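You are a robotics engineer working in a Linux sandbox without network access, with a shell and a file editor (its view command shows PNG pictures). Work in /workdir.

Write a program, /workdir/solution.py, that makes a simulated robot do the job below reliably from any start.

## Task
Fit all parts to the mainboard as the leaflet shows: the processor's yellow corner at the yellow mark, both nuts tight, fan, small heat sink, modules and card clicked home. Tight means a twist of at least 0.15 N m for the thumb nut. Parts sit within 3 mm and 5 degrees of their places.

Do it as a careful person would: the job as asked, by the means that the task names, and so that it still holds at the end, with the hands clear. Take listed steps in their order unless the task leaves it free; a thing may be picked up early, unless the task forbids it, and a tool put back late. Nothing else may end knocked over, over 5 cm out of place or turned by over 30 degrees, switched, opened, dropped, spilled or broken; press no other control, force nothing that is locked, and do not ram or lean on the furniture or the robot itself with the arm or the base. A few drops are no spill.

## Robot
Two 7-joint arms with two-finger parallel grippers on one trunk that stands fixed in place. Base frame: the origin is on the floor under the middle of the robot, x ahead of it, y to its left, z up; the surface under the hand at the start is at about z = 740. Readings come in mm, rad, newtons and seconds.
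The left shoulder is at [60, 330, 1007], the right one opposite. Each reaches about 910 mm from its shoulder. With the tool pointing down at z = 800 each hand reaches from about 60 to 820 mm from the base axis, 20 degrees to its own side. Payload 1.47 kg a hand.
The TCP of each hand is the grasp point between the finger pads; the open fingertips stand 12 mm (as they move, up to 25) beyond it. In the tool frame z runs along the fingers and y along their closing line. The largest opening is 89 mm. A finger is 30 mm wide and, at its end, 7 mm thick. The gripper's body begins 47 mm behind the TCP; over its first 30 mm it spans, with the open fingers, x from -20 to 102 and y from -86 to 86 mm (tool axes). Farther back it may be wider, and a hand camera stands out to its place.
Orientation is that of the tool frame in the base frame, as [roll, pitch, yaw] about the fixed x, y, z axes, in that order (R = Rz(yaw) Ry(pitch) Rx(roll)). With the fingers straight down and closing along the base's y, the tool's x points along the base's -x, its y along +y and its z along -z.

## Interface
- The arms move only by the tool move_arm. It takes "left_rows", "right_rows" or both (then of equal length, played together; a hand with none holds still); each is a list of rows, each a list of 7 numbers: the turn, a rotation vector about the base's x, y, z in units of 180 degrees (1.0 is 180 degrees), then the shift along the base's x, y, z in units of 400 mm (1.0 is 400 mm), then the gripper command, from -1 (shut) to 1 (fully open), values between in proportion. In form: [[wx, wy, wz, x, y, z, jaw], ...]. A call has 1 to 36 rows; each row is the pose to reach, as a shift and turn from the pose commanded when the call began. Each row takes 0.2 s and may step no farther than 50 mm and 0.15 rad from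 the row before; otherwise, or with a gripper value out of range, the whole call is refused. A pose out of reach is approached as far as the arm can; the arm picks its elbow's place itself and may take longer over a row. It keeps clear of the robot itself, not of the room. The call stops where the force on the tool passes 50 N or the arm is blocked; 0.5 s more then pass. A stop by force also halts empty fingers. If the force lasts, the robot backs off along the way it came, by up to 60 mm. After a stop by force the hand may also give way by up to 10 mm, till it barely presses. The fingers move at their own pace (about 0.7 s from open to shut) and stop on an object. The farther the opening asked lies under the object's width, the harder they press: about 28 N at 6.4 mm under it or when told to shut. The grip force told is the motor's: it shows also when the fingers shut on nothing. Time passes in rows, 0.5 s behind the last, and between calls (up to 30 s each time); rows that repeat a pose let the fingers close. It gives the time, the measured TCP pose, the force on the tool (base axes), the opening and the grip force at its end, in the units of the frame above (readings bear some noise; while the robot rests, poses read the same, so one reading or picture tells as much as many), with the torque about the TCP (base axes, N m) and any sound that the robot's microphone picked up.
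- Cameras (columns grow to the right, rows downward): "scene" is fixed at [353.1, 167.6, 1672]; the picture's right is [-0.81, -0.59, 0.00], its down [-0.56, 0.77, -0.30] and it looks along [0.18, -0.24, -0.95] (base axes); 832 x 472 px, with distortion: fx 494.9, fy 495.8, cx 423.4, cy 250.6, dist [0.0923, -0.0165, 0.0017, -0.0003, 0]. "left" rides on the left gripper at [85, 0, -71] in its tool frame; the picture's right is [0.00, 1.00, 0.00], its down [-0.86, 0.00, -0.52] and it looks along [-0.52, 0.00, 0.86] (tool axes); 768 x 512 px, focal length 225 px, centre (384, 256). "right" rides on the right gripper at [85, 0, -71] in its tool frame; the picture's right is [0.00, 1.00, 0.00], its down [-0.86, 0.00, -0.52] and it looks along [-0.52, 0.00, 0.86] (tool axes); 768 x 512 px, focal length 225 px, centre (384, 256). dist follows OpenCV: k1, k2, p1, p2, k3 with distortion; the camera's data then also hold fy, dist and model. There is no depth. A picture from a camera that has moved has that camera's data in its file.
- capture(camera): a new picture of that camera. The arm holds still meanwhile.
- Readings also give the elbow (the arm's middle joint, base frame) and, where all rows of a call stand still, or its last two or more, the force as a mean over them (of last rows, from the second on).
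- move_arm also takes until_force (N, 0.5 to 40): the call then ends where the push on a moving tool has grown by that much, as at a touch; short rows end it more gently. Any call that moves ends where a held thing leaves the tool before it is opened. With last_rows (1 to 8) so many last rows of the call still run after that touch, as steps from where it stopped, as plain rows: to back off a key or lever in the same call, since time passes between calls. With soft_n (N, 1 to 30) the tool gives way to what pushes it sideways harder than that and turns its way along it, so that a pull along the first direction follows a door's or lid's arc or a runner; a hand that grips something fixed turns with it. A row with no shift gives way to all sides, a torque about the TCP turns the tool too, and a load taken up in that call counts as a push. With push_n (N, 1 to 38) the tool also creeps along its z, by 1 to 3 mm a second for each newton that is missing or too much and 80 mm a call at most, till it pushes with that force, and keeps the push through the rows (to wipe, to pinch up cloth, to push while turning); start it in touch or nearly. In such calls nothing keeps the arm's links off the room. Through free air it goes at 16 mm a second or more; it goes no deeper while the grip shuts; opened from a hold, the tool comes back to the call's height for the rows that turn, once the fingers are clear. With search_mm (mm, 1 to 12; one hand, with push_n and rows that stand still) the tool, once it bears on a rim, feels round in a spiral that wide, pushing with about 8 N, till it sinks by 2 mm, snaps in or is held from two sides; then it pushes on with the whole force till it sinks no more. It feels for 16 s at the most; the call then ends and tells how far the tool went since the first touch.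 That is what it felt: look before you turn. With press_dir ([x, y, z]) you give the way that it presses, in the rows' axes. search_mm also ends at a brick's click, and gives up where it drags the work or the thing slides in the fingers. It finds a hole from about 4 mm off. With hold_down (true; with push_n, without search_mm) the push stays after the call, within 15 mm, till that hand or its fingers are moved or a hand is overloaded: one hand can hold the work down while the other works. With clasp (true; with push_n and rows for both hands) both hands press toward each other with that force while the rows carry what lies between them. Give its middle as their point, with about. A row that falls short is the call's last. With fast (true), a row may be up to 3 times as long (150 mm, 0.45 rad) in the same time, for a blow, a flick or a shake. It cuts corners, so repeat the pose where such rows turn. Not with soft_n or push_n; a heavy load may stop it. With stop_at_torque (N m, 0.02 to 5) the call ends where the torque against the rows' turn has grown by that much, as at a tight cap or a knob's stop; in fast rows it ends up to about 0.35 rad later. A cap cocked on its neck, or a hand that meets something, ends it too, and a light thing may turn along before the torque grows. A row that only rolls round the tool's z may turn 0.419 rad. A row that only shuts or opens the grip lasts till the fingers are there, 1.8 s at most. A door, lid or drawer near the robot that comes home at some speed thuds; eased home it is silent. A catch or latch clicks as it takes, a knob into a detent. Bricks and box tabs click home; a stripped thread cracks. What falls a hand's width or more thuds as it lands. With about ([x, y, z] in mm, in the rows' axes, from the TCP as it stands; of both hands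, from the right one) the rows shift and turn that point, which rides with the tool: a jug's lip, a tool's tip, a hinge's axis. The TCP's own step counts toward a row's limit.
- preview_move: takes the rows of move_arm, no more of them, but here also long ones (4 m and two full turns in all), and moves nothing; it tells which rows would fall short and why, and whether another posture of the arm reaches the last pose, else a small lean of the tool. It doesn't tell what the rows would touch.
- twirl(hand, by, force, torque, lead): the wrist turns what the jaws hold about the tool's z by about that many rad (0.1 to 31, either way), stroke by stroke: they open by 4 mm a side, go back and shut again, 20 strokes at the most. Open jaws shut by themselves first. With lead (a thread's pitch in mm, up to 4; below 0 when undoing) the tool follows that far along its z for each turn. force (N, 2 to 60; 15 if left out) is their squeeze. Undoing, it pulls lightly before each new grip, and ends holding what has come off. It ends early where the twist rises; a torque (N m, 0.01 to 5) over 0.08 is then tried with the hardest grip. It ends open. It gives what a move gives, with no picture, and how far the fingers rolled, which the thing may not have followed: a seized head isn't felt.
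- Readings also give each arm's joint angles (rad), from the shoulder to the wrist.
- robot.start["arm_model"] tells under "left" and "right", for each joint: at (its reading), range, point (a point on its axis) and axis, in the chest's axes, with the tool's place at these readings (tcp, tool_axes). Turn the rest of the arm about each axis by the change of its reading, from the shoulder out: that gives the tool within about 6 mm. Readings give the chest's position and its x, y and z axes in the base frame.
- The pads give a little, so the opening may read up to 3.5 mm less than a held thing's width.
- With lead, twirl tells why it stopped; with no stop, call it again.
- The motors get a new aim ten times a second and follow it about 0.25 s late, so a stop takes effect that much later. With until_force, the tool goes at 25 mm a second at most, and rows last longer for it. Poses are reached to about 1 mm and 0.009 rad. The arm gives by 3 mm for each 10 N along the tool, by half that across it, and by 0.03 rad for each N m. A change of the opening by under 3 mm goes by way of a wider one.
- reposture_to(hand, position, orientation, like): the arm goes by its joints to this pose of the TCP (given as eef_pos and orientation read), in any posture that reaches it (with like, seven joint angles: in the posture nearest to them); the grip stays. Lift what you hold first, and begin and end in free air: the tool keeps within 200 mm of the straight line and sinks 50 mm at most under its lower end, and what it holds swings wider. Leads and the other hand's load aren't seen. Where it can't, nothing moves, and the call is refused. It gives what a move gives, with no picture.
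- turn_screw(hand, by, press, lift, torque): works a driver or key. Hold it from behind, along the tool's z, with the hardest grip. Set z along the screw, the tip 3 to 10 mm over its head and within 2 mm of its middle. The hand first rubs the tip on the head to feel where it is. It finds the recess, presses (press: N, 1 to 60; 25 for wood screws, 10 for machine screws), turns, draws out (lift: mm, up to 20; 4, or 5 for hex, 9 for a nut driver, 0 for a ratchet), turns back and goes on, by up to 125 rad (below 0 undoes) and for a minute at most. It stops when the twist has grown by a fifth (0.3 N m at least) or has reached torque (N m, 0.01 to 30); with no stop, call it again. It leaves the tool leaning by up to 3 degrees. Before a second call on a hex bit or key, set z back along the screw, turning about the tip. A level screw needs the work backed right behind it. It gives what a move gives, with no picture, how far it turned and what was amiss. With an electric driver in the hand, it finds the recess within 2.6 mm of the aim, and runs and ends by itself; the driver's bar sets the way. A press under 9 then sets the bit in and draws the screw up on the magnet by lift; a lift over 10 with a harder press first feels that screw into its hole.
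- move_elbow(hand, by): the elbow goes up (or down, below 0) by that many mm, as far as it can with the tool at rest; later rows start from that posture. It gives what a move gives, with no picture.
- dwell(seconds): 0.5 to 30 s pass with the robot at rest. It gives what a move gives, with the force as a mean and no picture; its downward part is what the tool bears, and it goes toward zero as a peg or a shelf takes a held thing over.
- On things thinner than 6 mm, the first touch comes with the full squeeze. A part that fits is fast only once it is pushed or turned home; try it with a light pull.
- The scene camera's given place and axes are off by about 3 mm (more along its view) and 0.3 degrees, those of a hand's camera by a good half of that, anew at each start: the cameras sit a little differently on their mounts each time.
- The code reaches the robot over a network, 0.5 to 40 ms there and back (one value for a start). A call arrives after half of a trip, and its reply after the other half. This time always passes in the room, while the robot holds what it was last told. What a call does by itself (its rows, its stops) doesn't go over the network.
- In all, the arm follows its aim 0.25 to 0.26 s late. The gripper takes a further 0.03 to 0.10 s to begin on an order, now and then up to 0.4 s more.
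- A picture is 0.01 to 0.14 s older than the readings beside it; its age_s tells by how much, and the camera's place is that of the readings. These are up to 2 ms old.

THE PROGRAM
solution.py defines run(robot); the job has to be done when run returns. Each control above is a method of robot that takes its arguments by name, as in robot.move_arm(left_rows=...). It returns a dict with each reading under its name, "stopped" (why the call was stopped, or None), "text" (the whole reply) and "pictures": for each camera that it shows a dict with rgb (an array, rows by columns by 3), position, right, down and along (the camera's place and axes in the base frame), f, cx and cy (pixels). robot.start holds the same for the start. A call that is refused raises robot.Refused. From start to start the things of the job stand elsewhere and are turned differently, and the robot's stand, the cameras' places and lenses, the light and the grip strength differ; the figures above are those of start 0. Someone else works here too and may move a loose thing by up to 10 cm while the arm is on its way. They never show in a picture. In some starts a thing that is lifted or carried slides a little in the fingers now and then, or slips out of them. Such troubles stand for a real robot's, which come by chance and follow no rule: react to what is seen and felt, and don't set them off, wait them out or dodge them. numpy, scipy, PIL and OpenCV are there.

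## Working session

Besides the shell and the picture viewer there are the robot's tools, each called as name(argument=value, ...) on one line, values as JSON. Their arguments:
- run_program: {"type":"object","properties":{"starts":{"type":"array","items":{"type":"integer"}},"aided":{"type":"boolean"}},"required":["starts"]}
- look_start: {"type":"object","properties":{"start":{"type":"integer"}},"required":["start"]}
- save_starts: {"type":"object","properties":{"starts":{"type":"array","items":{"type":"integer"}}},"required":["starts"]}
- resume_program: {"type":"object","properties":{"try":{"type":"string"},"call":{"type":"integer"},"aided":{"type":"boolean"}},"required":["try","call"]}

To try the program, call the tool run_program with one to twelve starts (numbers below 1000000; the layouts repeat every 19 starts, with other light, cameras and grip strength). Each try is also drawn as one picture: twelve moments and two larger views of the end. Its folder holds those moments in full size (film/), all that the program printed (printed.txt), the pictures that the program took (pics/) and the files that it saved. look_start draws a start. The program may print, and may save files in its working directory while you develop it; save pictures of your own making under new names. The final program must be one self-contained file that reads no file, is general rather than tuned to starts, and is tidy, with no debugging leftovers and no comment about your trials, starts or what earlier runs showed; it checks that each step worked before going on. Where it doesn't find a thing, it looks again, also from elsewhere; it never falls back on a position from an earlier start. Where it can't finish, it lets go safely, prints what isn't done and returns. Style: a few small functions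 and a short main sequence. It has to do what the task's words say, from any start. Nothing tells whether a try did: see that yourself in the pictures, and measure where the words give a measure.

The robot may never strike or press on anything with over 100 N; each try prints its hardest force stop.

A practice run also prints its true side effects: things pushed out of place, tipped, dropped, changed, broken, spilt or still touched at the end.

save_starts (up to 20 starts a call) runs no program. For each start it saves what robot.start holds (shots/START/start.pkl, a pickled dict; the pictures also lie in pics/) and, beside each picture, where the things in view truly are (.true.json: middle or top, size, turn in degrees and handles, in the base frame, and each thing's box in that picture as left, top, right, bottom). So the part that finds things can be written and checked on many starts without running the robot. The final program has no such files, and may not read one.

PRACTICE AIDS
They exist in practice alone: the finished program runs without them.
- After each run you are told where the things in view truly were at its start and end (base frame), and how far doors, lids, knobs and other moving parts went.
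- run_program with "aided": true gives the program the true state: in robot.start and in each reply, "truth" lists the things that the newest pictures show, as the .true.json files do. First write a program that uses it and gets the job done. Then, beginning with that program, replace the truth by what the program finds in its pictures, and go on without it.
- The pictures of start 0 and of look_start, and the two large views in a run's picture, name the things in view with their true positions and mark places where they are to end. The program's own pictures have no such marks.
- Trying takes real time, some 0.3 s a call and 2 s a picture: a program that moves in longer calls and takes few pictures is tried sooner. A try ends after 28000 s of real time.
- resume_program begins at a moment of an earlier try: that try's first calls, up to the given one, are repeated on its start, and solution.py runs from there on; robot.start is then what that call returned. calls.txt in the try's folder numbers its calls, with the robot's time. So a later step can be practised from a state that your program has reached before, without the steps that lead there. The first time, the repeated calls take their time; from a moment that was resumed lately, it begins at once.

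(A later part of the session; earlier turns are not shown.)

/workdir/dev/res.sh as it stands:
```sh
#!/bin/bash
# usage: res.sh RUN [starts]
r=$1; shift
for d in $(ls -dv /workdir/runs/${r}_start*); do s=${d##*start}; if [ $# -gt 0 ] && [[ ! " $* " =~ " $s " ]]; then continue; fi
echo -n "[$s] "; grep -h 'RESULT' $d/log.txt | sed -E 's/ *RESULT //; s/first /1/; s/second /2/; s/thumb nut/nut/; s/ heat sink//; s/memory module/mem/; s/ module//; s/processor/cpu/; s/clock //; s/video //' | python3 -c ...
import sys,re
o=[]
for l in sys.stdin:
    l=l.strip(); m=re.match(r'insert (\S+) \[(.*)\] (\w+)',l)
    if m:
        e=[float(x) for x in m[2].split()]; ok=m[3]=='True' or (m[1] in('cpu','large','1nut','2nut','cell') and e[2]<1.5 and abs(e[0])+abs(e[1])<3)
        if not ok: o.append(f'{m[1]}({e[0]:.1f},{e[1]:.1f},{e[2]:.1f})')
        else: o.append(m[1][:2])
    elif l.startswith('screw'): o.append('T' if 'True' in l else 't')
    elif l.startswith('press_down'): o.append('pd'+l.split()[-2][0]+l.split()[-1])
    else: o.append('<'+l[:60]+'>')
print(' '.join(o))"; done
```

run_program(starts=[206,207,208,209,210,211,212,213,214,215,216,217])

```text
start 206: the program ran to its end; ended at 866 s after 594 calls; force stops 0; side effects: none; picture: runs/028_start206/film.png
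truly, at the start (base frame, mm): mainboard middle [589.0, 20.0, 762.0], turned -95.0 degrees; processor middle [436.0, -131.0, 761.0], turned -104.0 degrees; large heat sink middle [673.0, -196.0, 755.0], turned 168.0 degrees; clock cell middle [487.0, -142.0, 758.0], turned -104.0 degrees; thumb nut middle [415.0, -181.0, 764.0], turned -104.0 degrees; thumb nut middle [460.0, -192.0, 764.0], turned -104.0 degrees; processor fan middle [682.0, 162.0, 747.0], turned 80.0 degrees; small heat sink middle [617.0, 186.0, 749.0], turned -164.0 degrees; flash module middle [525.0, -178.0, 767.0], turned -104.0 degrees; video card middle [484.0, 157.0, 777.0], turned 1.0 degrees; memory module middle [483.0, 230.0, 764.0], turned 1.0 degrees; memory module middle [483.0, 195.0, 764.0], turned 1.0 degrees; card holder middle [483.0, 196.0, 749.0], turned -89.0 degrees; parts holder middle [473.0, -165.0, 751.0], turned -104.0 degrees; blue lead middle [468.0, -323.0, 742.0]; large red button middle [508.0, 460.0, 755.0], turned -90.0 degrees
truly, at the end (base frame, mm): mainboard middle [589.0, 20.0, 762.0], turned -94.0 degrees; large heat sink middle [606.0, 19.0, 782.0], turned 85.0 degrees; clock cell middle [651.0, 84.0, 766.0], turned -94.0 degrees; thumb nut middle [610.0, 69.0, 789.0], turned 10.0 degrees; thumb nut middle [603.0, -31.0, 790.0], turned 107.0 degrees; processor fan middle [606.0, 19.0, 800.0], turned 175.0 degrees; small heat sink middle [579.0, 87.0, 766.0], turned 176.0 degrees; flash module middle [641.0, -52.0, 776.0], turned -94.0 degrees; video card middle [658.0, 15.0, 786.0], turned -94.0 degrees; memory module middle [522.0, 25.0, 773.0], turned -94.0 degrees; memory module middle [546.0, 23.0, 773.0], turned -94.0 degrees; blue lead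 middle [468.0, -323.0, 742.0]; red lead middle [467.0, -437.0, 742.0]; card holder middle [483.0, 196.0, 749.0], turned -88.0 degrees; large red button middle [508.0, 460.0, 755.0], turned -90.0 degrees; parts holder middle [474.0, -165.0, 751.0], turned -104.0 degrees
Looking again, because the fingers missed the large heat sink.

start 207: the program ran to its end; ended at 809 s after 566 calls; force stops 0; side effects: none; picture: runs/028_start207/film.png
truly, at the start (base frame, mm): mainboard middle [690.0, -32.0, 762.0], turned -91.0 degrees; processor middle [504.0, -207.0, 761.0], turned -90.0 degrees; large heat sink middle [810.0, -224.0, 755.0], turned 10.0 degrees; clock cell middle [556.0, -205.0, 758.0], turned -90.0 degrees; thumb nut middle [496.0, -261.0, 764.0], turned -90.0 degrees; thumb nut middle [542.0, -261.0, 764.0], turned -90.0 degrees; processor fan middle [744.0, 121.0, 747.0], turned -160.0 degrees; small heat sink middle [831.0, 13.0, 749.0], turned -109.0 degrees; flash module middle [602.0, -231.0, 767.0], turned -90.0 degrees; video card middle [556.0, 100.0, 777.0], turned -6.0 degrees; memory module middle [563.0, 172.0, 764.0], turned -6.0 degrees; memory module middle [559.0, 138.0, 764.0], turned -6.0 degrees; parts holder middle [548.0, -231.0, 751.0], turned -90.0 degrees; blue lead middle [568.0, -373.0, 742.0]; card holder middle [559.0, 138.0, 749.0], turned -96.0 degrees; blue plug middle [691.0, -334.0, 746.0], turned -90.0 degrees
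truly, at the end (base frame, mm): mainboard middle [689.0, -32.0, 762.0], turned -91.0 degrees; large heat sink middle [706.0, -32.0, 782.0], turned 89.0 degrees; clock cell middle [749.0, 35.0, 766.0], turned -91.0 degrees; thumb nut middle [708.0, 18.0, 789.0], turned -49.0 degrees; thumb nut middle [706.0, -82.0, 790.0], turned 65.0 degrees; processor fan middle [706.0, -32.0, 799.0], turned 179.0 degrees; small heat sink middle [676.0, 35.0, 766.0], turned -91.0 degrees; flash module middle [746.0, -101.0, 776.0], turned -91.0 degrees; video card middle [758.0, -33.0, 786.0], turned -91.0 degrees; memory module middle [622.0, -30.0, 773.0], turned -91.0 degrees; memory module middle [648.0, -31.0, 773.0], turned -91.0 degrees; parts holder middle [548.0, -230.0, 751.0], turned -90.0 degrees; blue lead middle [568.0, -373.0, 742.0]; large red button middle [608.0, 410.0, 755.0], turned -90.0 degrees; red lead middle [567.0, -487.0, 742.0]; card holder middle [559.0, 137.0, 749.0], turned -96.0 degrees

start 208: the program ran to its end; ended at 772 s after 545 calls; force stops 0; side effects: none; picture: runs/028_start208/film.png
truly, at the start (base frame, mm): mainboard middle [561.0, -38.0, 762.0], turned -91.0 degrees; processor middle [454.0, -224.0, 761.0], turned -70.0 degrees; large heat sink middle [719.0, -234.0, 755.0], turned -43.0 degrees; clock cell middle [502.0, -205.0, 758.0], turned -70.0 degrees; thumb nut middle [465.0, -278.0, 764.0], turned -70.0 degrees; thumb nut middle [508.0, -262.0, 764.0], turned -70.0 degrees; processor fan middle [723.0, 146.0, 747.0], turned 35.0 degrees; small heat sink middle [638.0, 106.0, 749.0], turned -59.0 degrees; flash module middle [554.0, -213.0, 767.0], turned -70.0 degrees; video card middle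 [504.0, 105.0, 777.0], turned -3.0 degrees; memory module middle [508.0, 178.0, 764.0], turned -3.0 degrees; memory module middle [506.0, 143.0, 764.0], turned -3.0 degrees; parts holder middle [504.0, -232.0, 751.0], turned -70.0 degrees; blue plug middle [591.0, -334.0, 746.0], turned -90.0 degrees; card holder middle [506.0, 143.0, 749.0], turned -93.0 degrees; blue lead middle [468.0, -373.0, 742.0]
truly, at the end (base frame, mm): mainboard middle [560.0, -38.0, 762.0], turned -91.0 degrees; large heat sink middle [579.0, -37.0, 782.0], turned 89.0 degrees; clock cell middle [620.0, 30.0, 766.0], turned -91.0 degrees; thumb nut middle [580.0, 12.0, 789.0], turned 63.0 degrees; thumb nut middle [577.0, -88.0, 790.0], turned 140.0 degrees; processor fan middle [579.0, -37.0, 799.0], turned -1.0 degrees; small heat sink middle [547.0, 29.0, 766.0], turned -1.0 degrees; flash module middle [617.0, -107.0, 777.0], turned 89.0 degrees; video card middle [630.0, -39.0, 786.0], turned -91.0 degrees; memory module middle [494.0, -36.0, 773.0], turned -92.0 degrees; memory module middle [518.0, -37.0, 773.0], turned -91.0 degrees; blue lead middle [468.0, -373.0, 742.0]; large red button middle [508.0, 410.0, 755.0], turned -90.0 degrees; parts holder middle [503.0, -232.0, 751.0], turned -70.0 degrees; large green button middle [568.0, 410.0, 755.0], turned -90.0 degrees; red lead middle [467.0, -487.0, 742.0]

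start 209: the program ran to its end; ended at 877 s after 594 calls; force stops 0; side effects: none; picture: runs/028_start209/film.png
truly, at the start (base frame, mm): mainboard middle [491.0, -30.0, 762.0], turned 9.0 degrees; processor middle [435.0, -230.0, 761.0], turned -73.0 degrees; large heat sink middle [653.0, -185.0, 755.0], turned -75.0 degrees; clock cell middle [484.0, -213.0, 758.0], turned -73.0 degrees; thumb nut middle [443.0, -284.0, 764.0], turned -73.0 degrees; thumb nut middle [487.0, -271.0, 764.0], turned -73.0 degrees; processor fan middle [725.0, 149.0, 747.0], turned -12.0 degrees; small heat sink middle [664.0, 62.0, 749.0], turned 154.0 degrees; flash module middle [536.0, -225.0, 767.0], turned -73.0 degrees; video card middle [485.0, 115.0, 777.0], turned -3.0 degrees; memory module middle [489.0, 188.0, 764.0], turned -3.0 degrees; memory module middle [487.0, 153.0, 764.0], turned -3.0 degrees; card holder middle [487.0, 154.0, 749.0], turned -93.0 degrees; parts holder middle [484.0, -240.0, 751.0], turned -73.0 degrees; large green button middle [568.0, 410.0, 755.0], turned -90.0 degrees; large red button middle [508.0, 410.0, 755.0], turned -90.0 degrees
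truly, at the end (base frame, mm): mainboard middle [491.0, -31.0, 762.0], turned 9.0 degrees; large heat sink middle [487.0, -13.0, 782.0], turned 9.0 degrees; clock cell middle [415.0, 15.0, 766.0], turned 9.0 degrees; thumb nut middle [439.0, -21.0, 789.0], turned 30.0 degrees; thumb nut middle [538.0, -5.0, 790.0], turned 151.0 degrees; processor fan middle [487.0, -13.0, 800.0], turned 99.0 degrees; small heat sink middle [428.0, -56.0, 766.0], turned 99.0 degrees; flash module middle [549.0, 37.0, 776.0], turned 9.0 degrees; video card middle [480.0, 38.0, 787.0], turned 9.0 degrees; memory module middle [502.0, -97.0, 774.0], turned 9.0 degrees; memory module middle [498.0, -73.0, 773.0], turned 9.0 degrees; blue lead middle [468.0, -373.0, 742.0]; parts holder middle [484.0, -241.0, 751.0], turned -73.0 degrees; large red button middle [508.0, 410.0, 755.0], turned -90.0 degrees; blue plug middle [591.0, -334.0, 746.0], turned -90.0 degrees; red lead middle [467.0, -487.0, 742.0]
Looking again, because the flash module slipped out of the fingers.

start 210: the program ran to its end; ended at 809 s after 556 calls; force stops 0; side effects: none; picture: runs/028_start210/film.png
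truly, at the start (base frame, mm): mainboard middle [541.0, -25.0, 762.0], turned -87.0 degrees; processor middle [442.0, -175.0, 761.0], turned -111.0 degrees; large heat sink middle [664.0, -225.0, 755.0], turned -6.0 degrees; clock cell middle [491.0, -192.0, 758.0], turned -111.0 degrees; thumb nut middle [415.0, -223.0, 764.0], turned -111.0 degrees; thumb nut middle [458.0, -239.0, 764.0], turned -111.0 degrees; processor fan middle [665.0, 202.0, 747.0], turned -135.0 degrees; small heat sink middle [748.0, 8.0, 749.0], turned 121.0 degrees; flash module middle [524.0, -233.0, 767.0], turned -111.0 degrees; video card middle [526.0, 109.0, 777.0], turned 5.0 degrees; memory module middle [519.0, 181.0, 764.0], turned 5.0 degrees; memory module middle [522.0, 147.0, 764.0], turned 5.0 degrees; card holder middle [522.0, 147.0, 749.0], turned -85.0 degrees; large red button middle [508.0, 410.0, 755.0], turned -90.0 degrees; parts holder middle [474.0, -213.0, 751.0], turned -111.0 degrees; large green button middle [568.0, 410.0, 755.0], turned -90.0 degrees
truly, at the end (base frame, mm): mainboard middle [539.0, -23.0, 762.0], turned -86.0 degrees; large heat sink middle [557.0, -21.0, 782.0], turned 95.0 degrees; clock cell middle [591.0, 50.0, 766.0], turned -86.0 degrees; thumb nut middle [553.0, 29.0, 789.0], turned 48.0 degrees; thumb nut middle [561.0, -71.0, 790.0], turned 115.0 degrees; processor fan middle [557.0, -21.0, 799.0], turned -86.0 degrees; small heat sink middle [519.0, 42.0, 766.0], turned -175.0 degrees; flash module middle [602.0, -86.0, 776.0], turned -86.0 degrees; video card middle [609.0, -17.0, 787.0], turned -85.0 degrees; memory module middle [472.0, -28.0, 773.0], turned -86.0 degrees; memory module middle [497.0, -26.0, 773.0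], turned -86.0 degrees; blue lead middle [468.0, -373.0, 742.0]; large red button middle [508.0, 410.0, 755.0], turned -90.0 degrees; parts holder middle [474.0, -213.0, 751.0], turned -111.0 degrees; large blue button middle [508.0, 470.0, 755.0], turned -90.0 degrees; large green button middle [568.0, 410.0, 755.0], turned -90.0 degrees

start 211: the program ran to its end; ended at 859 s after 578 calls; force stops 0; side effects: none; picture: runs/028_start211/film.png
truly, at the start (base frame, mm): mainboard middle [565.0, -25.0, 762.0], turned -95.0 degrees; processor middle [424.0, -167.0, 761.0], turned -95.0 degrees; large heat sink middle [636.0, -233.0, 755.0], turned -84.0 degrees; clock cell middle [476.0, -170.0, 758.0], turned -95.0 degrees; thumb nut middle [411.0, -220.0, 764.0], turned -95.0 degrees; thumb nut middle [457.0, -224.0, 764.0], turned -95.0 degrees; processor fan middle [717.0, 125.0, 747.0], turned -82.0 degrees; small heat sink middle [637.0, 175.0, 749.0], turned 163.0 degrees; flash module middle [519.0, -199.0, 767.0], turned -95.0 degrees; video card middle [509.0, 103.0, 777.0], turned 0.0 degrees; memory module middle [510.0, 176.0, 764.0], turned 0.0 degrees; memory module middle [510.0, 141.0, 764.0], turned 0.0 degrees; card holder middle [510.0, 141.0, 749.0], turned -90.0 degrees; parts holder middle [465.0, -195.0, 751.0], turned -95.0 degrees; large red button middle [508.0, 410.0, 755.0], turned -90.0 degrees; large green button middle [568.0, 410.0, 755.0], turned -90.0 degrees
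truly, at the end (base frame, mm): mainboard middle [564.0, -25.0, 762.0], turned -95.0 degrees; large heat sink middle [582.0, -26.0, 782.0], turned -95.0 degrees; clock cell middle [628.0, 36.0, 766.0], turned -95.0 degrees; thumb nut middle [587.0, 23.0, 789.0], turned -4.0 degrees; thumb nut middle [578.0, -77.0, 790.0], turned 122.0 degrees; processor fan middle [582.0, -26.0, 799.0], turned -5.0 degrees; small heat sink middle [556.0, 42.0, 766.0], turned -95.0 degrees; flash module middle [616.0, -99.0, 776.0], turned -95.0 degrees; video card middle [634.0, -32.0, 786.0], turned -95.0 degrees; memory module middle [497.0, -19.0, 773.0], turned -95.0 degrees; memory module middle [523.0, -22.0, 773.0], turned -95.0 degrees; blue lead middle [468.0, -373.0, 742.0]; large red button middle [508.0, 410.0, 755.0], turned -90.0 degrees; parts holder middle [465.0, -194.0, 751.0], turned -95.0 degrees; large blue button middle [508.0, 470.0, 755.0], turned -90.0 degrees; large green button middle [568.0, 410.0, 755.0], turned -90.0 degrees

start 212: the program ran to its end; ended at 787 s after 556 calls; force stops 0; side effects: none; picture: runs/028_start212/film.png
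truly, at the start (base frame, mm): mainboard middle [622.0, -76.0, 762.0], turned -96.0 degrees; processor middle [482.0, -233.0, 761.0], turned -113.0 degrees; large heat sink middle [754.0, -252.0, 755.0], turned 47.0 degrees; clock cell middle [530.0, -252.0, 758.0], turned -113.0 degrees; thumb nut middle [453.0, -280.0, 764.0], turned -113.0 degrees; thumb nut middle [495.0, -298.0, 764.0], turned -113.0 degrees; processor fan middle [692.0, 77.0, 747.0], turned -149.0 degrees; small heat sink middle [770.0, 16.0, 749.0], turned 117.0 degrees; flash module middle [562.0, -294.0, 767.0], turned -113.0 degrees; video card middle [529.0, 61.0, 777.0], turned -8.0 degrees; memory module middle [539.0, 133.0, 764.0], turned -8.0 degrees; memory module middle [534.0, 99.0, 764.0], turned -8.0 degrees; card holder middle [534.0, 99.0, 749.0], turned -98.0 degrees; large red button middle [558.0, 360.0, 755.0], turned -90.0 degrees; parts holder middle [513.0, -273.0, 751.0], turned -113.0 degrees; large green button middle [618.0, 360.0, 755.0], turned -90.0 degrees
truly, at the end (base frame, mm): mainboard middle [621.0, -77.0, 762.0], turned -96.0 degrees; large heat sink middle [638.0, -78.0, 782.0], turned 83.0 degrees; clock cell middle [686.0, -16.0, 766.0], turned -96.0 degrees; thumb nut middle [644.0, -29.0, 789.0], turned 3.0 degrees; thumb nut middle [633.0, -129.0, 790.0], turned 100.0 degrees; processor fan middle [638.0, -78.0, 800.0], turned -96.0 degrees; small heat sink middle [613.0, -10.0, 766.0], turned 84.0 degrees; flash module middle [671.0, -151.0, 776.0], turned -97.0 degrees; video card middle [690.0, -85.0, 787.0], turned -96.0 degrees; memory module middle [554.0, -69.0, 773.0], turned -96.0 degrees; memory module middle [578.0, -72.0, 773.0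], turned -96.0 degrees; parts holder middle [513.0, -273.0, 751.0], turned -113.0 degrees; large red button middle [558.0, 360.0, 755.0], turned -90.0 degrees; blue lead middle [518.0, -423.0, 742.0]; large blue button middle [558.0, 420.0, 755.0], turned -90.0 degrees; large green button middle [618.0, 360.0, 755.0], turned -90.0 degrees

start 213: the program ran to its end; ended at 893 s after 620 calls; force stops 0; side effects: none; picture: runs/028_start213/film.png
truly, at the start (base frame, mm): mainboard middle [544.0, 19.0, 762.0], turned -80.0 degrees; processor middle [448.0, -136.0, 761.0], turned -91.0 degrees; large heat sink middle [679.0, -174.0, 755.0], turned 3.0 degrees; clock cell middle [500.0, -136.0, 758.0], turned -91.0 degrees; thumb nut middle [439.0, -190.0, 764.0], turned -91.0 degrees; thumb nut middle [485.0, -191.0, 764.0], turned -91.0 degrees; processor fan middle [627.0, 181.0, 747.0], turned -25.0 degrees; small heat sink middle [721.0, 148.0, 749.0], turned -57.0 degrees; flash module middle [546.0, -163.0, 767.0], turned -91.0 degrees; video card middle [476.0, 162.0, 777.0], turned -4.0 degrees; memory module middle [481.0, 235.0, 764.0], turned -4.0 degrees; memory module middle [479.0, 200.0, 764.0], turned -4.0 degrees; parts holder middle [492.0, -161.0, 751.0], turned -91.0 degrees; blue lead middle [467.0, -323.0, 742.0]; blue plug middle [590.0, -284.0, 746.0], turned -90.0 degrees; card holder middle [479.0, 200.0, 749.0], turned -94.0 degrees
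truly, at the end (base frame, mm): mainboard middle [543.0, 18.0, 762.0], turned -79.0 degrees; large heat sink middle [560.0, 22.0, 782.0], turned -80.0 degrees; clock cell middle [588.0, 96.0, 767.0], turned -80.0 degrees; thumb nut middle [552.0, 71.0, 789.0], turned -10.0 degrees; thumb nut middle [570.0, -28.0, 790.0], turned 79.0 degrees; processor fan middle [560.0, 23.0, 800.0], turned 11.0 degrees; small heat sink middle [516.0, 80.0, 766.0], turned 11.0 degrees; flash module middle [612.0, -38.0, 775.0], turned -80.0 degrees; video card middle [612.0, 31.0, 787.0], turned -80.0 degrees; memory module middle [477.0, 6.0, 773.0], turned -80.0 degrees; memory module middle [501.0, 10.0, 774.0], turned -80.0 degrees; blue lead middle [467.0, -323.0, 742.0]; red lead middle [467.0, -438.0, 742.0]; card holder middle [479.0, 200.0, 749.0], turned -94.0 degrees; large red button middle [508.0, 460.0, 755.0], turned -90.0 degrees; parts holder middle [491.0, -162.0, 751.0], turned -91.0 degrees

start 214: the program ran to its end; ended at 880 s after 633 calls; force stops 0; side effects: none; picture: runs/028_start214/film.png
truly, at the start (base frame, mm): mainboard middle [559.0, -33.0, 762.0], turned -99.0 degrees; processor middle [484.0, -184.0, 761.0], turned -88.0 degrees; large heat sink middle [698.0, -228.0, 755.0], turned 131.0 degrees; clock cell middle [536.0, -181.0, 758.0], turned -88.0 degrees; thumb nut middle [477.0, -238.0, 764.0], turned -88.0 degrees; thumb nut middle [523.0, -237.0, 764.0], turned -88.0 degrees; processor fan middle [618.0, 135.0, 747.0], turned 126.0 degrees; small heat sink middle [738.0, 63.0, 749.0], turned -83.0 degrees; flash module middle [583.0, -205.0, 767.0], turned -88.0 degrees; video card middle [481.0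, 105.0, 777.0], turned -1.0 degrees; memory module middle [482.0, 178.0, 764.0], turned -1.0 degrees; memory module middle [482.0, 143.0, 764.0], turned -1.0 degrees; parts holder middle [529.0, -207.0, 751.0], turned -88.0 degrees; blue plug middle [591.0, -334.0, 746.0], turned -90.0 degrees; blue lead middle [468.0, -373.0, 742.0]; blue plug middle [591.0, -412.0, 746.0], turned -90.0 degrees
truly, at the end (base frame, mm): mainboard middle [556.0, -32.0, 762.0], turned -98.0 degrees; large heat sink middle [573.0, -35.0, 782.0], turned 82.0 degrees; clock cell middle [624.0, 28.0, 766.0], turned -98.0 degrees; thumb nut middle [581.0, 15.0, 789.0], turned 27.0 degrees; thumb nut middle [567.0, -84.0, 790.0], turned -155.0 degrees; processor fan middle [573.0, -34.0, 799.0], turned 172.0 degrees; small heat sink middle [551.0, 36.0, 766.0], turned -8.0 degrees; flash module middle [604.0, -107.0, 776.0], turned -98.0 degrees; video card middle [625.0, -41.0, 786.0], turned -98.0 degrees; memory module middle [490.0, -22.0, 773.0], turned -98.0 degrees; memory module middle [514.0, -26.0, 773.0], turned -98.0 degrees; blue lead middle [468.0, -373.0, 742.0]; large red button middle [508.0, 410.0, 755.0], turned -90.0 degrees; parts holder middle [528.0, -208.0, 751.0], turned -88.0 degrees; large blue button middle [508.0, 470.0, 755.0], turned -90.0 degrees; large green button middle [568.0, 410.0, 755.0], turned -90.0 degrees

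start 215: the program ran to its end; ended at 923 s after 595 calls; force stops 0; side effects: none; picture: runs/028_start215/film.png
truly, at the start (base frame, mm): mainboard middle [600.0, -29.0, 762.0], turned -86.0 degrees; processor middle [421.0, -209.0, 761.0], turned -80.0 degrees; large heat sink middle [659.0, -221.0, 755.0], turned -137.0 degrees; clock cell middle [471.0, -198.0, 758.0], turned -80.0 degrees; thumb nut middle [422.0, -264.0, 764.0], turned -80.0 degrees; thumb nut middle [467.0, -256.0, 764.0], turned -80.0 degrees; processor fan middle [734.0, 161.0, 747.0], turned 95.0 degrees; small heat sink middle [741.0, 25.0, 749.0], turned 78.0 degrees; flash module middle [521.0, -216.0, 767.0], turned -80.0 degrees; video card middle [484.0, 118.0, 777.0], turned -3.0 degrees; memory module middle [488.0, 190.0, 764.0], turned -3.0 degrees; memory module middle [486.0, 155.0, 764.0], turned -3.0 degrees; parts holder middle [468.0, -225.0, 751.0], turned -80.0 degrees; card holder middle [486.0, 156.0, 749.0], turned -93.0 degrees; blue lead middle [468.0, -373.0, 742.0]; blue plug middle [591.0, -334.0, 746.0], turned -90.0 degrees
truly, at the end (base frame, mm): mainboard middle [597.0, -28.0, 762.0], turned -85.0 degrees; large heat sink middle [615.0, -26.0, 782.0], turned -85.0 degrees; clock cell middle [648.0, 44.0, 766.0], turned -85.0 degrees; thumb nut middle [610.0, 23.0, 789.0], turned -16.0 degrees; thumb nut middle [619.0, -77.0, 790.0], turned 31.0 degrees; processor fan middle [615.0, -26.0, 800.0], turned -174.0 degrees; small heat sink middle [576.0, 36.0, 766.0], turned 94.0 degrees; flash module middle [660.0, -92.0, 776.0], turned -85.0 degrees; video card middle [666.0, -22.0, 786.0], turned -85.0 degrees; memory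 module middle [530.0, -34.0, 773.0], turned -85.0 degrees; memory module middle [554.0, -32.0, 773.0], turned -85.0 degrees; blue lead middle [468.0, -373.0, 742.0]; parts holder middle [468.0, -225.0, 751.0], turned -80.0 degrees; large red button middle [508.0, 410.0, 755.0], turned -90.0 degrees; large blue button middle [508.0, 470.0, 755.0], turned -90.0 degrees; large green button middle [568.0, 410.0, 755.0], turned -90.0 degrees
Looking again, because the flash module slipped out of the fingers.

start 216: the program ran to its end; ended at 851 s after 589 calls; force stops 0; side effects: none; picture: runs/028_start216/film.png
truly, at the start (base frame, mm): mainboard middle [588.0, -36.0, 762.0], turned -91.0 degrees; processor middle [446.0, -191.0, 761.0], turned -98.0 degrees; large heat sink middle [680.0, -213.0, 755.0], turned 79.0 degrees; clock cell middle [497.0, -196.0, 758.0], turned -98.0 degrees; thumb nut middle [430.0, -243.0, 764.0], turned -98.0 degrees; thumb nut middle [476.0, -250.0, 764.0], turned -98.0 degrees; processor fan middle [699.0, 161.0, 747.0], turned -7.0 degrees; small heat sink middle [657.0, 86.0, 749.0], turned -74.0 degrees; flash module middle [539.0, -228.0, 767.0], turned -98.0 degrees; video card middle [528.0, 103.0, 777.0], turned -9.0 degrees; memory module middle [539.0, 175.0, 764.0], turned -9.0 degrees; memory module middle [534.0, 140.0, 764.0], turned -9.0 degrees; parts holder middle [486.0, -221.0, 751.0], turned -98.0 degrees; card holder middle [534.0, 141.0, 749.0], turned -99.0 degrees; blue lead middle [468.0, -373.0, 742.0]; blue plug middle [591.0, -334.0, 746.0], turned -90.0 degrees
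truly, at the end (base frame, mm): mainboard middle [587.0, -37.0, 762.0], turned -91.0 degrees; large heat sink middle [605.0, -36.0, 782.0], turned 89.0 degrees; clock cell middle [646.0, 31.0, 766.0], turned -90.0 degrees; thumb nut middle [606.0, 13.0, 789.0], turned 6.0 degrees; thumb nut middle [605.0, -87.0, 790.0], turned 93.0 degrees; processor fan middle [605.0, -36.0, 799.0], turned -1.0 degrees; small heat sink middle [573.0, 30.0, 766.0], turned -91.0 degrees; flash module middle [645.0, -105.0, 776.0], turned -91.0 degrees; video card middle [657.0, -37.0, 786.0], turned -91.0 degrees; memory module middle [520.0, -36.0, 773.0], turned -91.0 degrees; memory module middle [545.0, -36.0, 773.0], turned -91.0 degrees; blue lead middle [468.0, -373.0, 742.0]; parts holder middle [487.0, -221.0, 751.0], turned -98.0 degrees; large red button middle [508.0, 410.0, 755.0], turned -90.0 degrees; red lead middle [467.0, -487.0, 742.0]; blue plug middle [591.0, -334.0, 746.0], turned -90.0 degrees

start 217: the program ran to its end; ended at 895 s after 718 calls; force stops 0; side effects: none; picture: runs/028_start217/film.png
truly, at the start (base frame, mm): mainboard middle [662.0, 79.0, 762.0], turned -92.0 degrees; processor middle [539.0, -97.0, 761.0], turned -71.0 degrees; large heat sink middle [781.0, -75.0, 755.0], turned -163.0 degrees; clock cell middle [588.0, -78.0, 758.0], turned -71.0 degrees; thumb nut middle [549.0, -151.0, 764.0], turned -71.0 degrees; thumb nut middle [592.0, -136.0, 764.0], turned -71.0 degrees; processor fan middle [788.0, 231.0, 747.0], turned -162.0 degrees; small heat sink middle [723.0, 213.0, 749.0], turned 179.0 degrees; flash module middle [640.0, -88.0, 767.0], turned -71.0 degrees; video card middle [597.0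, 218.0, 777.0], turned -8.0 degrees; memory module middle [607.0, 290.0, 764.0], turned -8.0 degrees; memory module middle [602.0, 256.0, 764.0], turned -8.0 degrees; card holder middle [602.0, 256.0, 749.0], turned -98.0 degrees; parts holder middle [588.0, -106.0, 751.0], turned -71.0 degrees; blue lead middle [567.0, -273.0, 742.0]
truly, at the end (base frame, mm): mainboard middle [659.0, 81.0, 762.0], turned -91.0 degrees; large heat sink middle [676.0, 82.0, 782.0], turned -91.0 degrees; clock cell middle [718.0, 149.0, 766.0], turned -91.0 degrees; thumb nut middle [678.0, 131.0, 789.0], turned 3.0 degrees; thumb nut middle [676.0, 31.0, 790.0], turned 177.0 degrees; processor fan middle [676.0, 82.0, 799.0], turned 178.0 degrees; small heat sink middle [645.0, 148.0, 766.0], turned 179.0 degrees; flash module middle [716.0, 12.0, 776.0], turned -91.0 degrees; video card middle [729.0, 80.0, 786.0], turned -91.0 degrees; memory module middle [592.0, 83.0, 773.0], turned -91.0 degrees; memory module middle [617.0, 82.0, 773.0], turned -91.0 degrees; blue lead middle [567.0, -273.0, 742.0]; red lead middle [567.0, -388.0, 742.0]; card holder middle [602.0, 256.0, 749.0], turned -98.0 degrees; blue plug middle [690.0, -312.0, 746.0], turned -90.0 degrees; red plug middle [690.0, -349.0, 746.0], turned -90.0 degrees
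```

```bash
cd /workdir; dev/res.sh 028; grep -c snap runs/028_start*/log.txt | cut -d: -f2 | tr '\n' ' '
```

```text
[206] cp pd--0.1] <lost the fingers missed the large> <found large [ 672.2 -196.1  739.6] yaw 167.7 tilt [-0.  0.] > la 1n 2n t T T T fa sm fl ce ca 1m 2m
[207] cp pd0-0.1] la 1n 2n t T T T fa sm fl ce ca 1m 2m
[208] cp pd0-0.2] la 1n 2n t T T T fa sm fl ce ca 1m 2m
[209] <untangle [ 2.89 -0.6  -2.2   1.45 -0.49  1.34 -0.93]> cp pd1-0.2] la 1n 2n t T T T fa sm <lost the flash slipped out of the fingers> <found flash [ 561.1 -133.4  743.7] yaw -51.3 tilt [90.  1.] > fl ce ca 1m 2m
[210] cp pd-] la <found large [559.7 -24.4 766.9] yaw -86.7 tilt [-0.1 -0.1] 1> 1n 2n t T T T fa sm fl ce ca 1m 2m
[211] cp pd-] la <found large [582.5 -26.6 767.2] yaw -95.4 tilt [ 0.3 -0. ] 1> 1n 2n t T T T fa sm fl ce ca 1m 2m
[212] cp pd1-0.1] la 1n 2n t T T T fa sm fl ce ca 1mem(0.6,-0.3,2.7) 1m 2mem(0.6,-0.4,1.7) 2m
[213] cp pd-] <found large [ 751.1 -227.8  739.6] yaw -177.4 tilt [-0.  0.]> la 1n 2n t T T T fan(0.4,-0.4,4.3) fa sm fl ce ca 1m 2m
[214] cp pd-] la <found large [576.4 -36.7 767. ] yaw -98.7 tilt [0.2 0.1] 1.1> 1n 2n t T T T fa sm fl ce ca 1m 2mem(0.6,-0.4,2.8) 2m
[215] cp pd0-0.2] la <found large [618.  -27.8 767.1] yaw -86.4 tilt [-0.3  0. ] 1> 1n 2n t T T T fa sm <lost the flash slipped out of the fingers> <found flash [ 593.8 -149.7  744. ] yaw -87.0 tilt [90.   2.8> fl ce ca 1m 2m
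[216] cp pd0-0.1] <found large [ 623.3 -240.3  739.5] yaw -98.9 tilt [0. 0.] 1.> la 1n 2n t T T T fa small(2.8,-0.5,5.3) sm fl ce ca 1m 2m
[217] cp pd-0.1] la 1n 2n t T T T fa sm fl ce ca 1m 2mem(0.7,-0.3,2.5) 2mem(0.5,-0.2,2.3) 2mem(0.5,-0.3,2.0) 2mem(0.5,-0.1,2.7) 2mem(0.4,-0.2,2.4) 2mem(0.3,-0.4,2.2) 2mem(0.7,0.7,-0.5) 2mem(0.6,0.5,-0.7) 2mem(0.5,0.3,-0.8) pd--1.1]
6 6 6 6 6 6 6 6 6 6 6 6 
```

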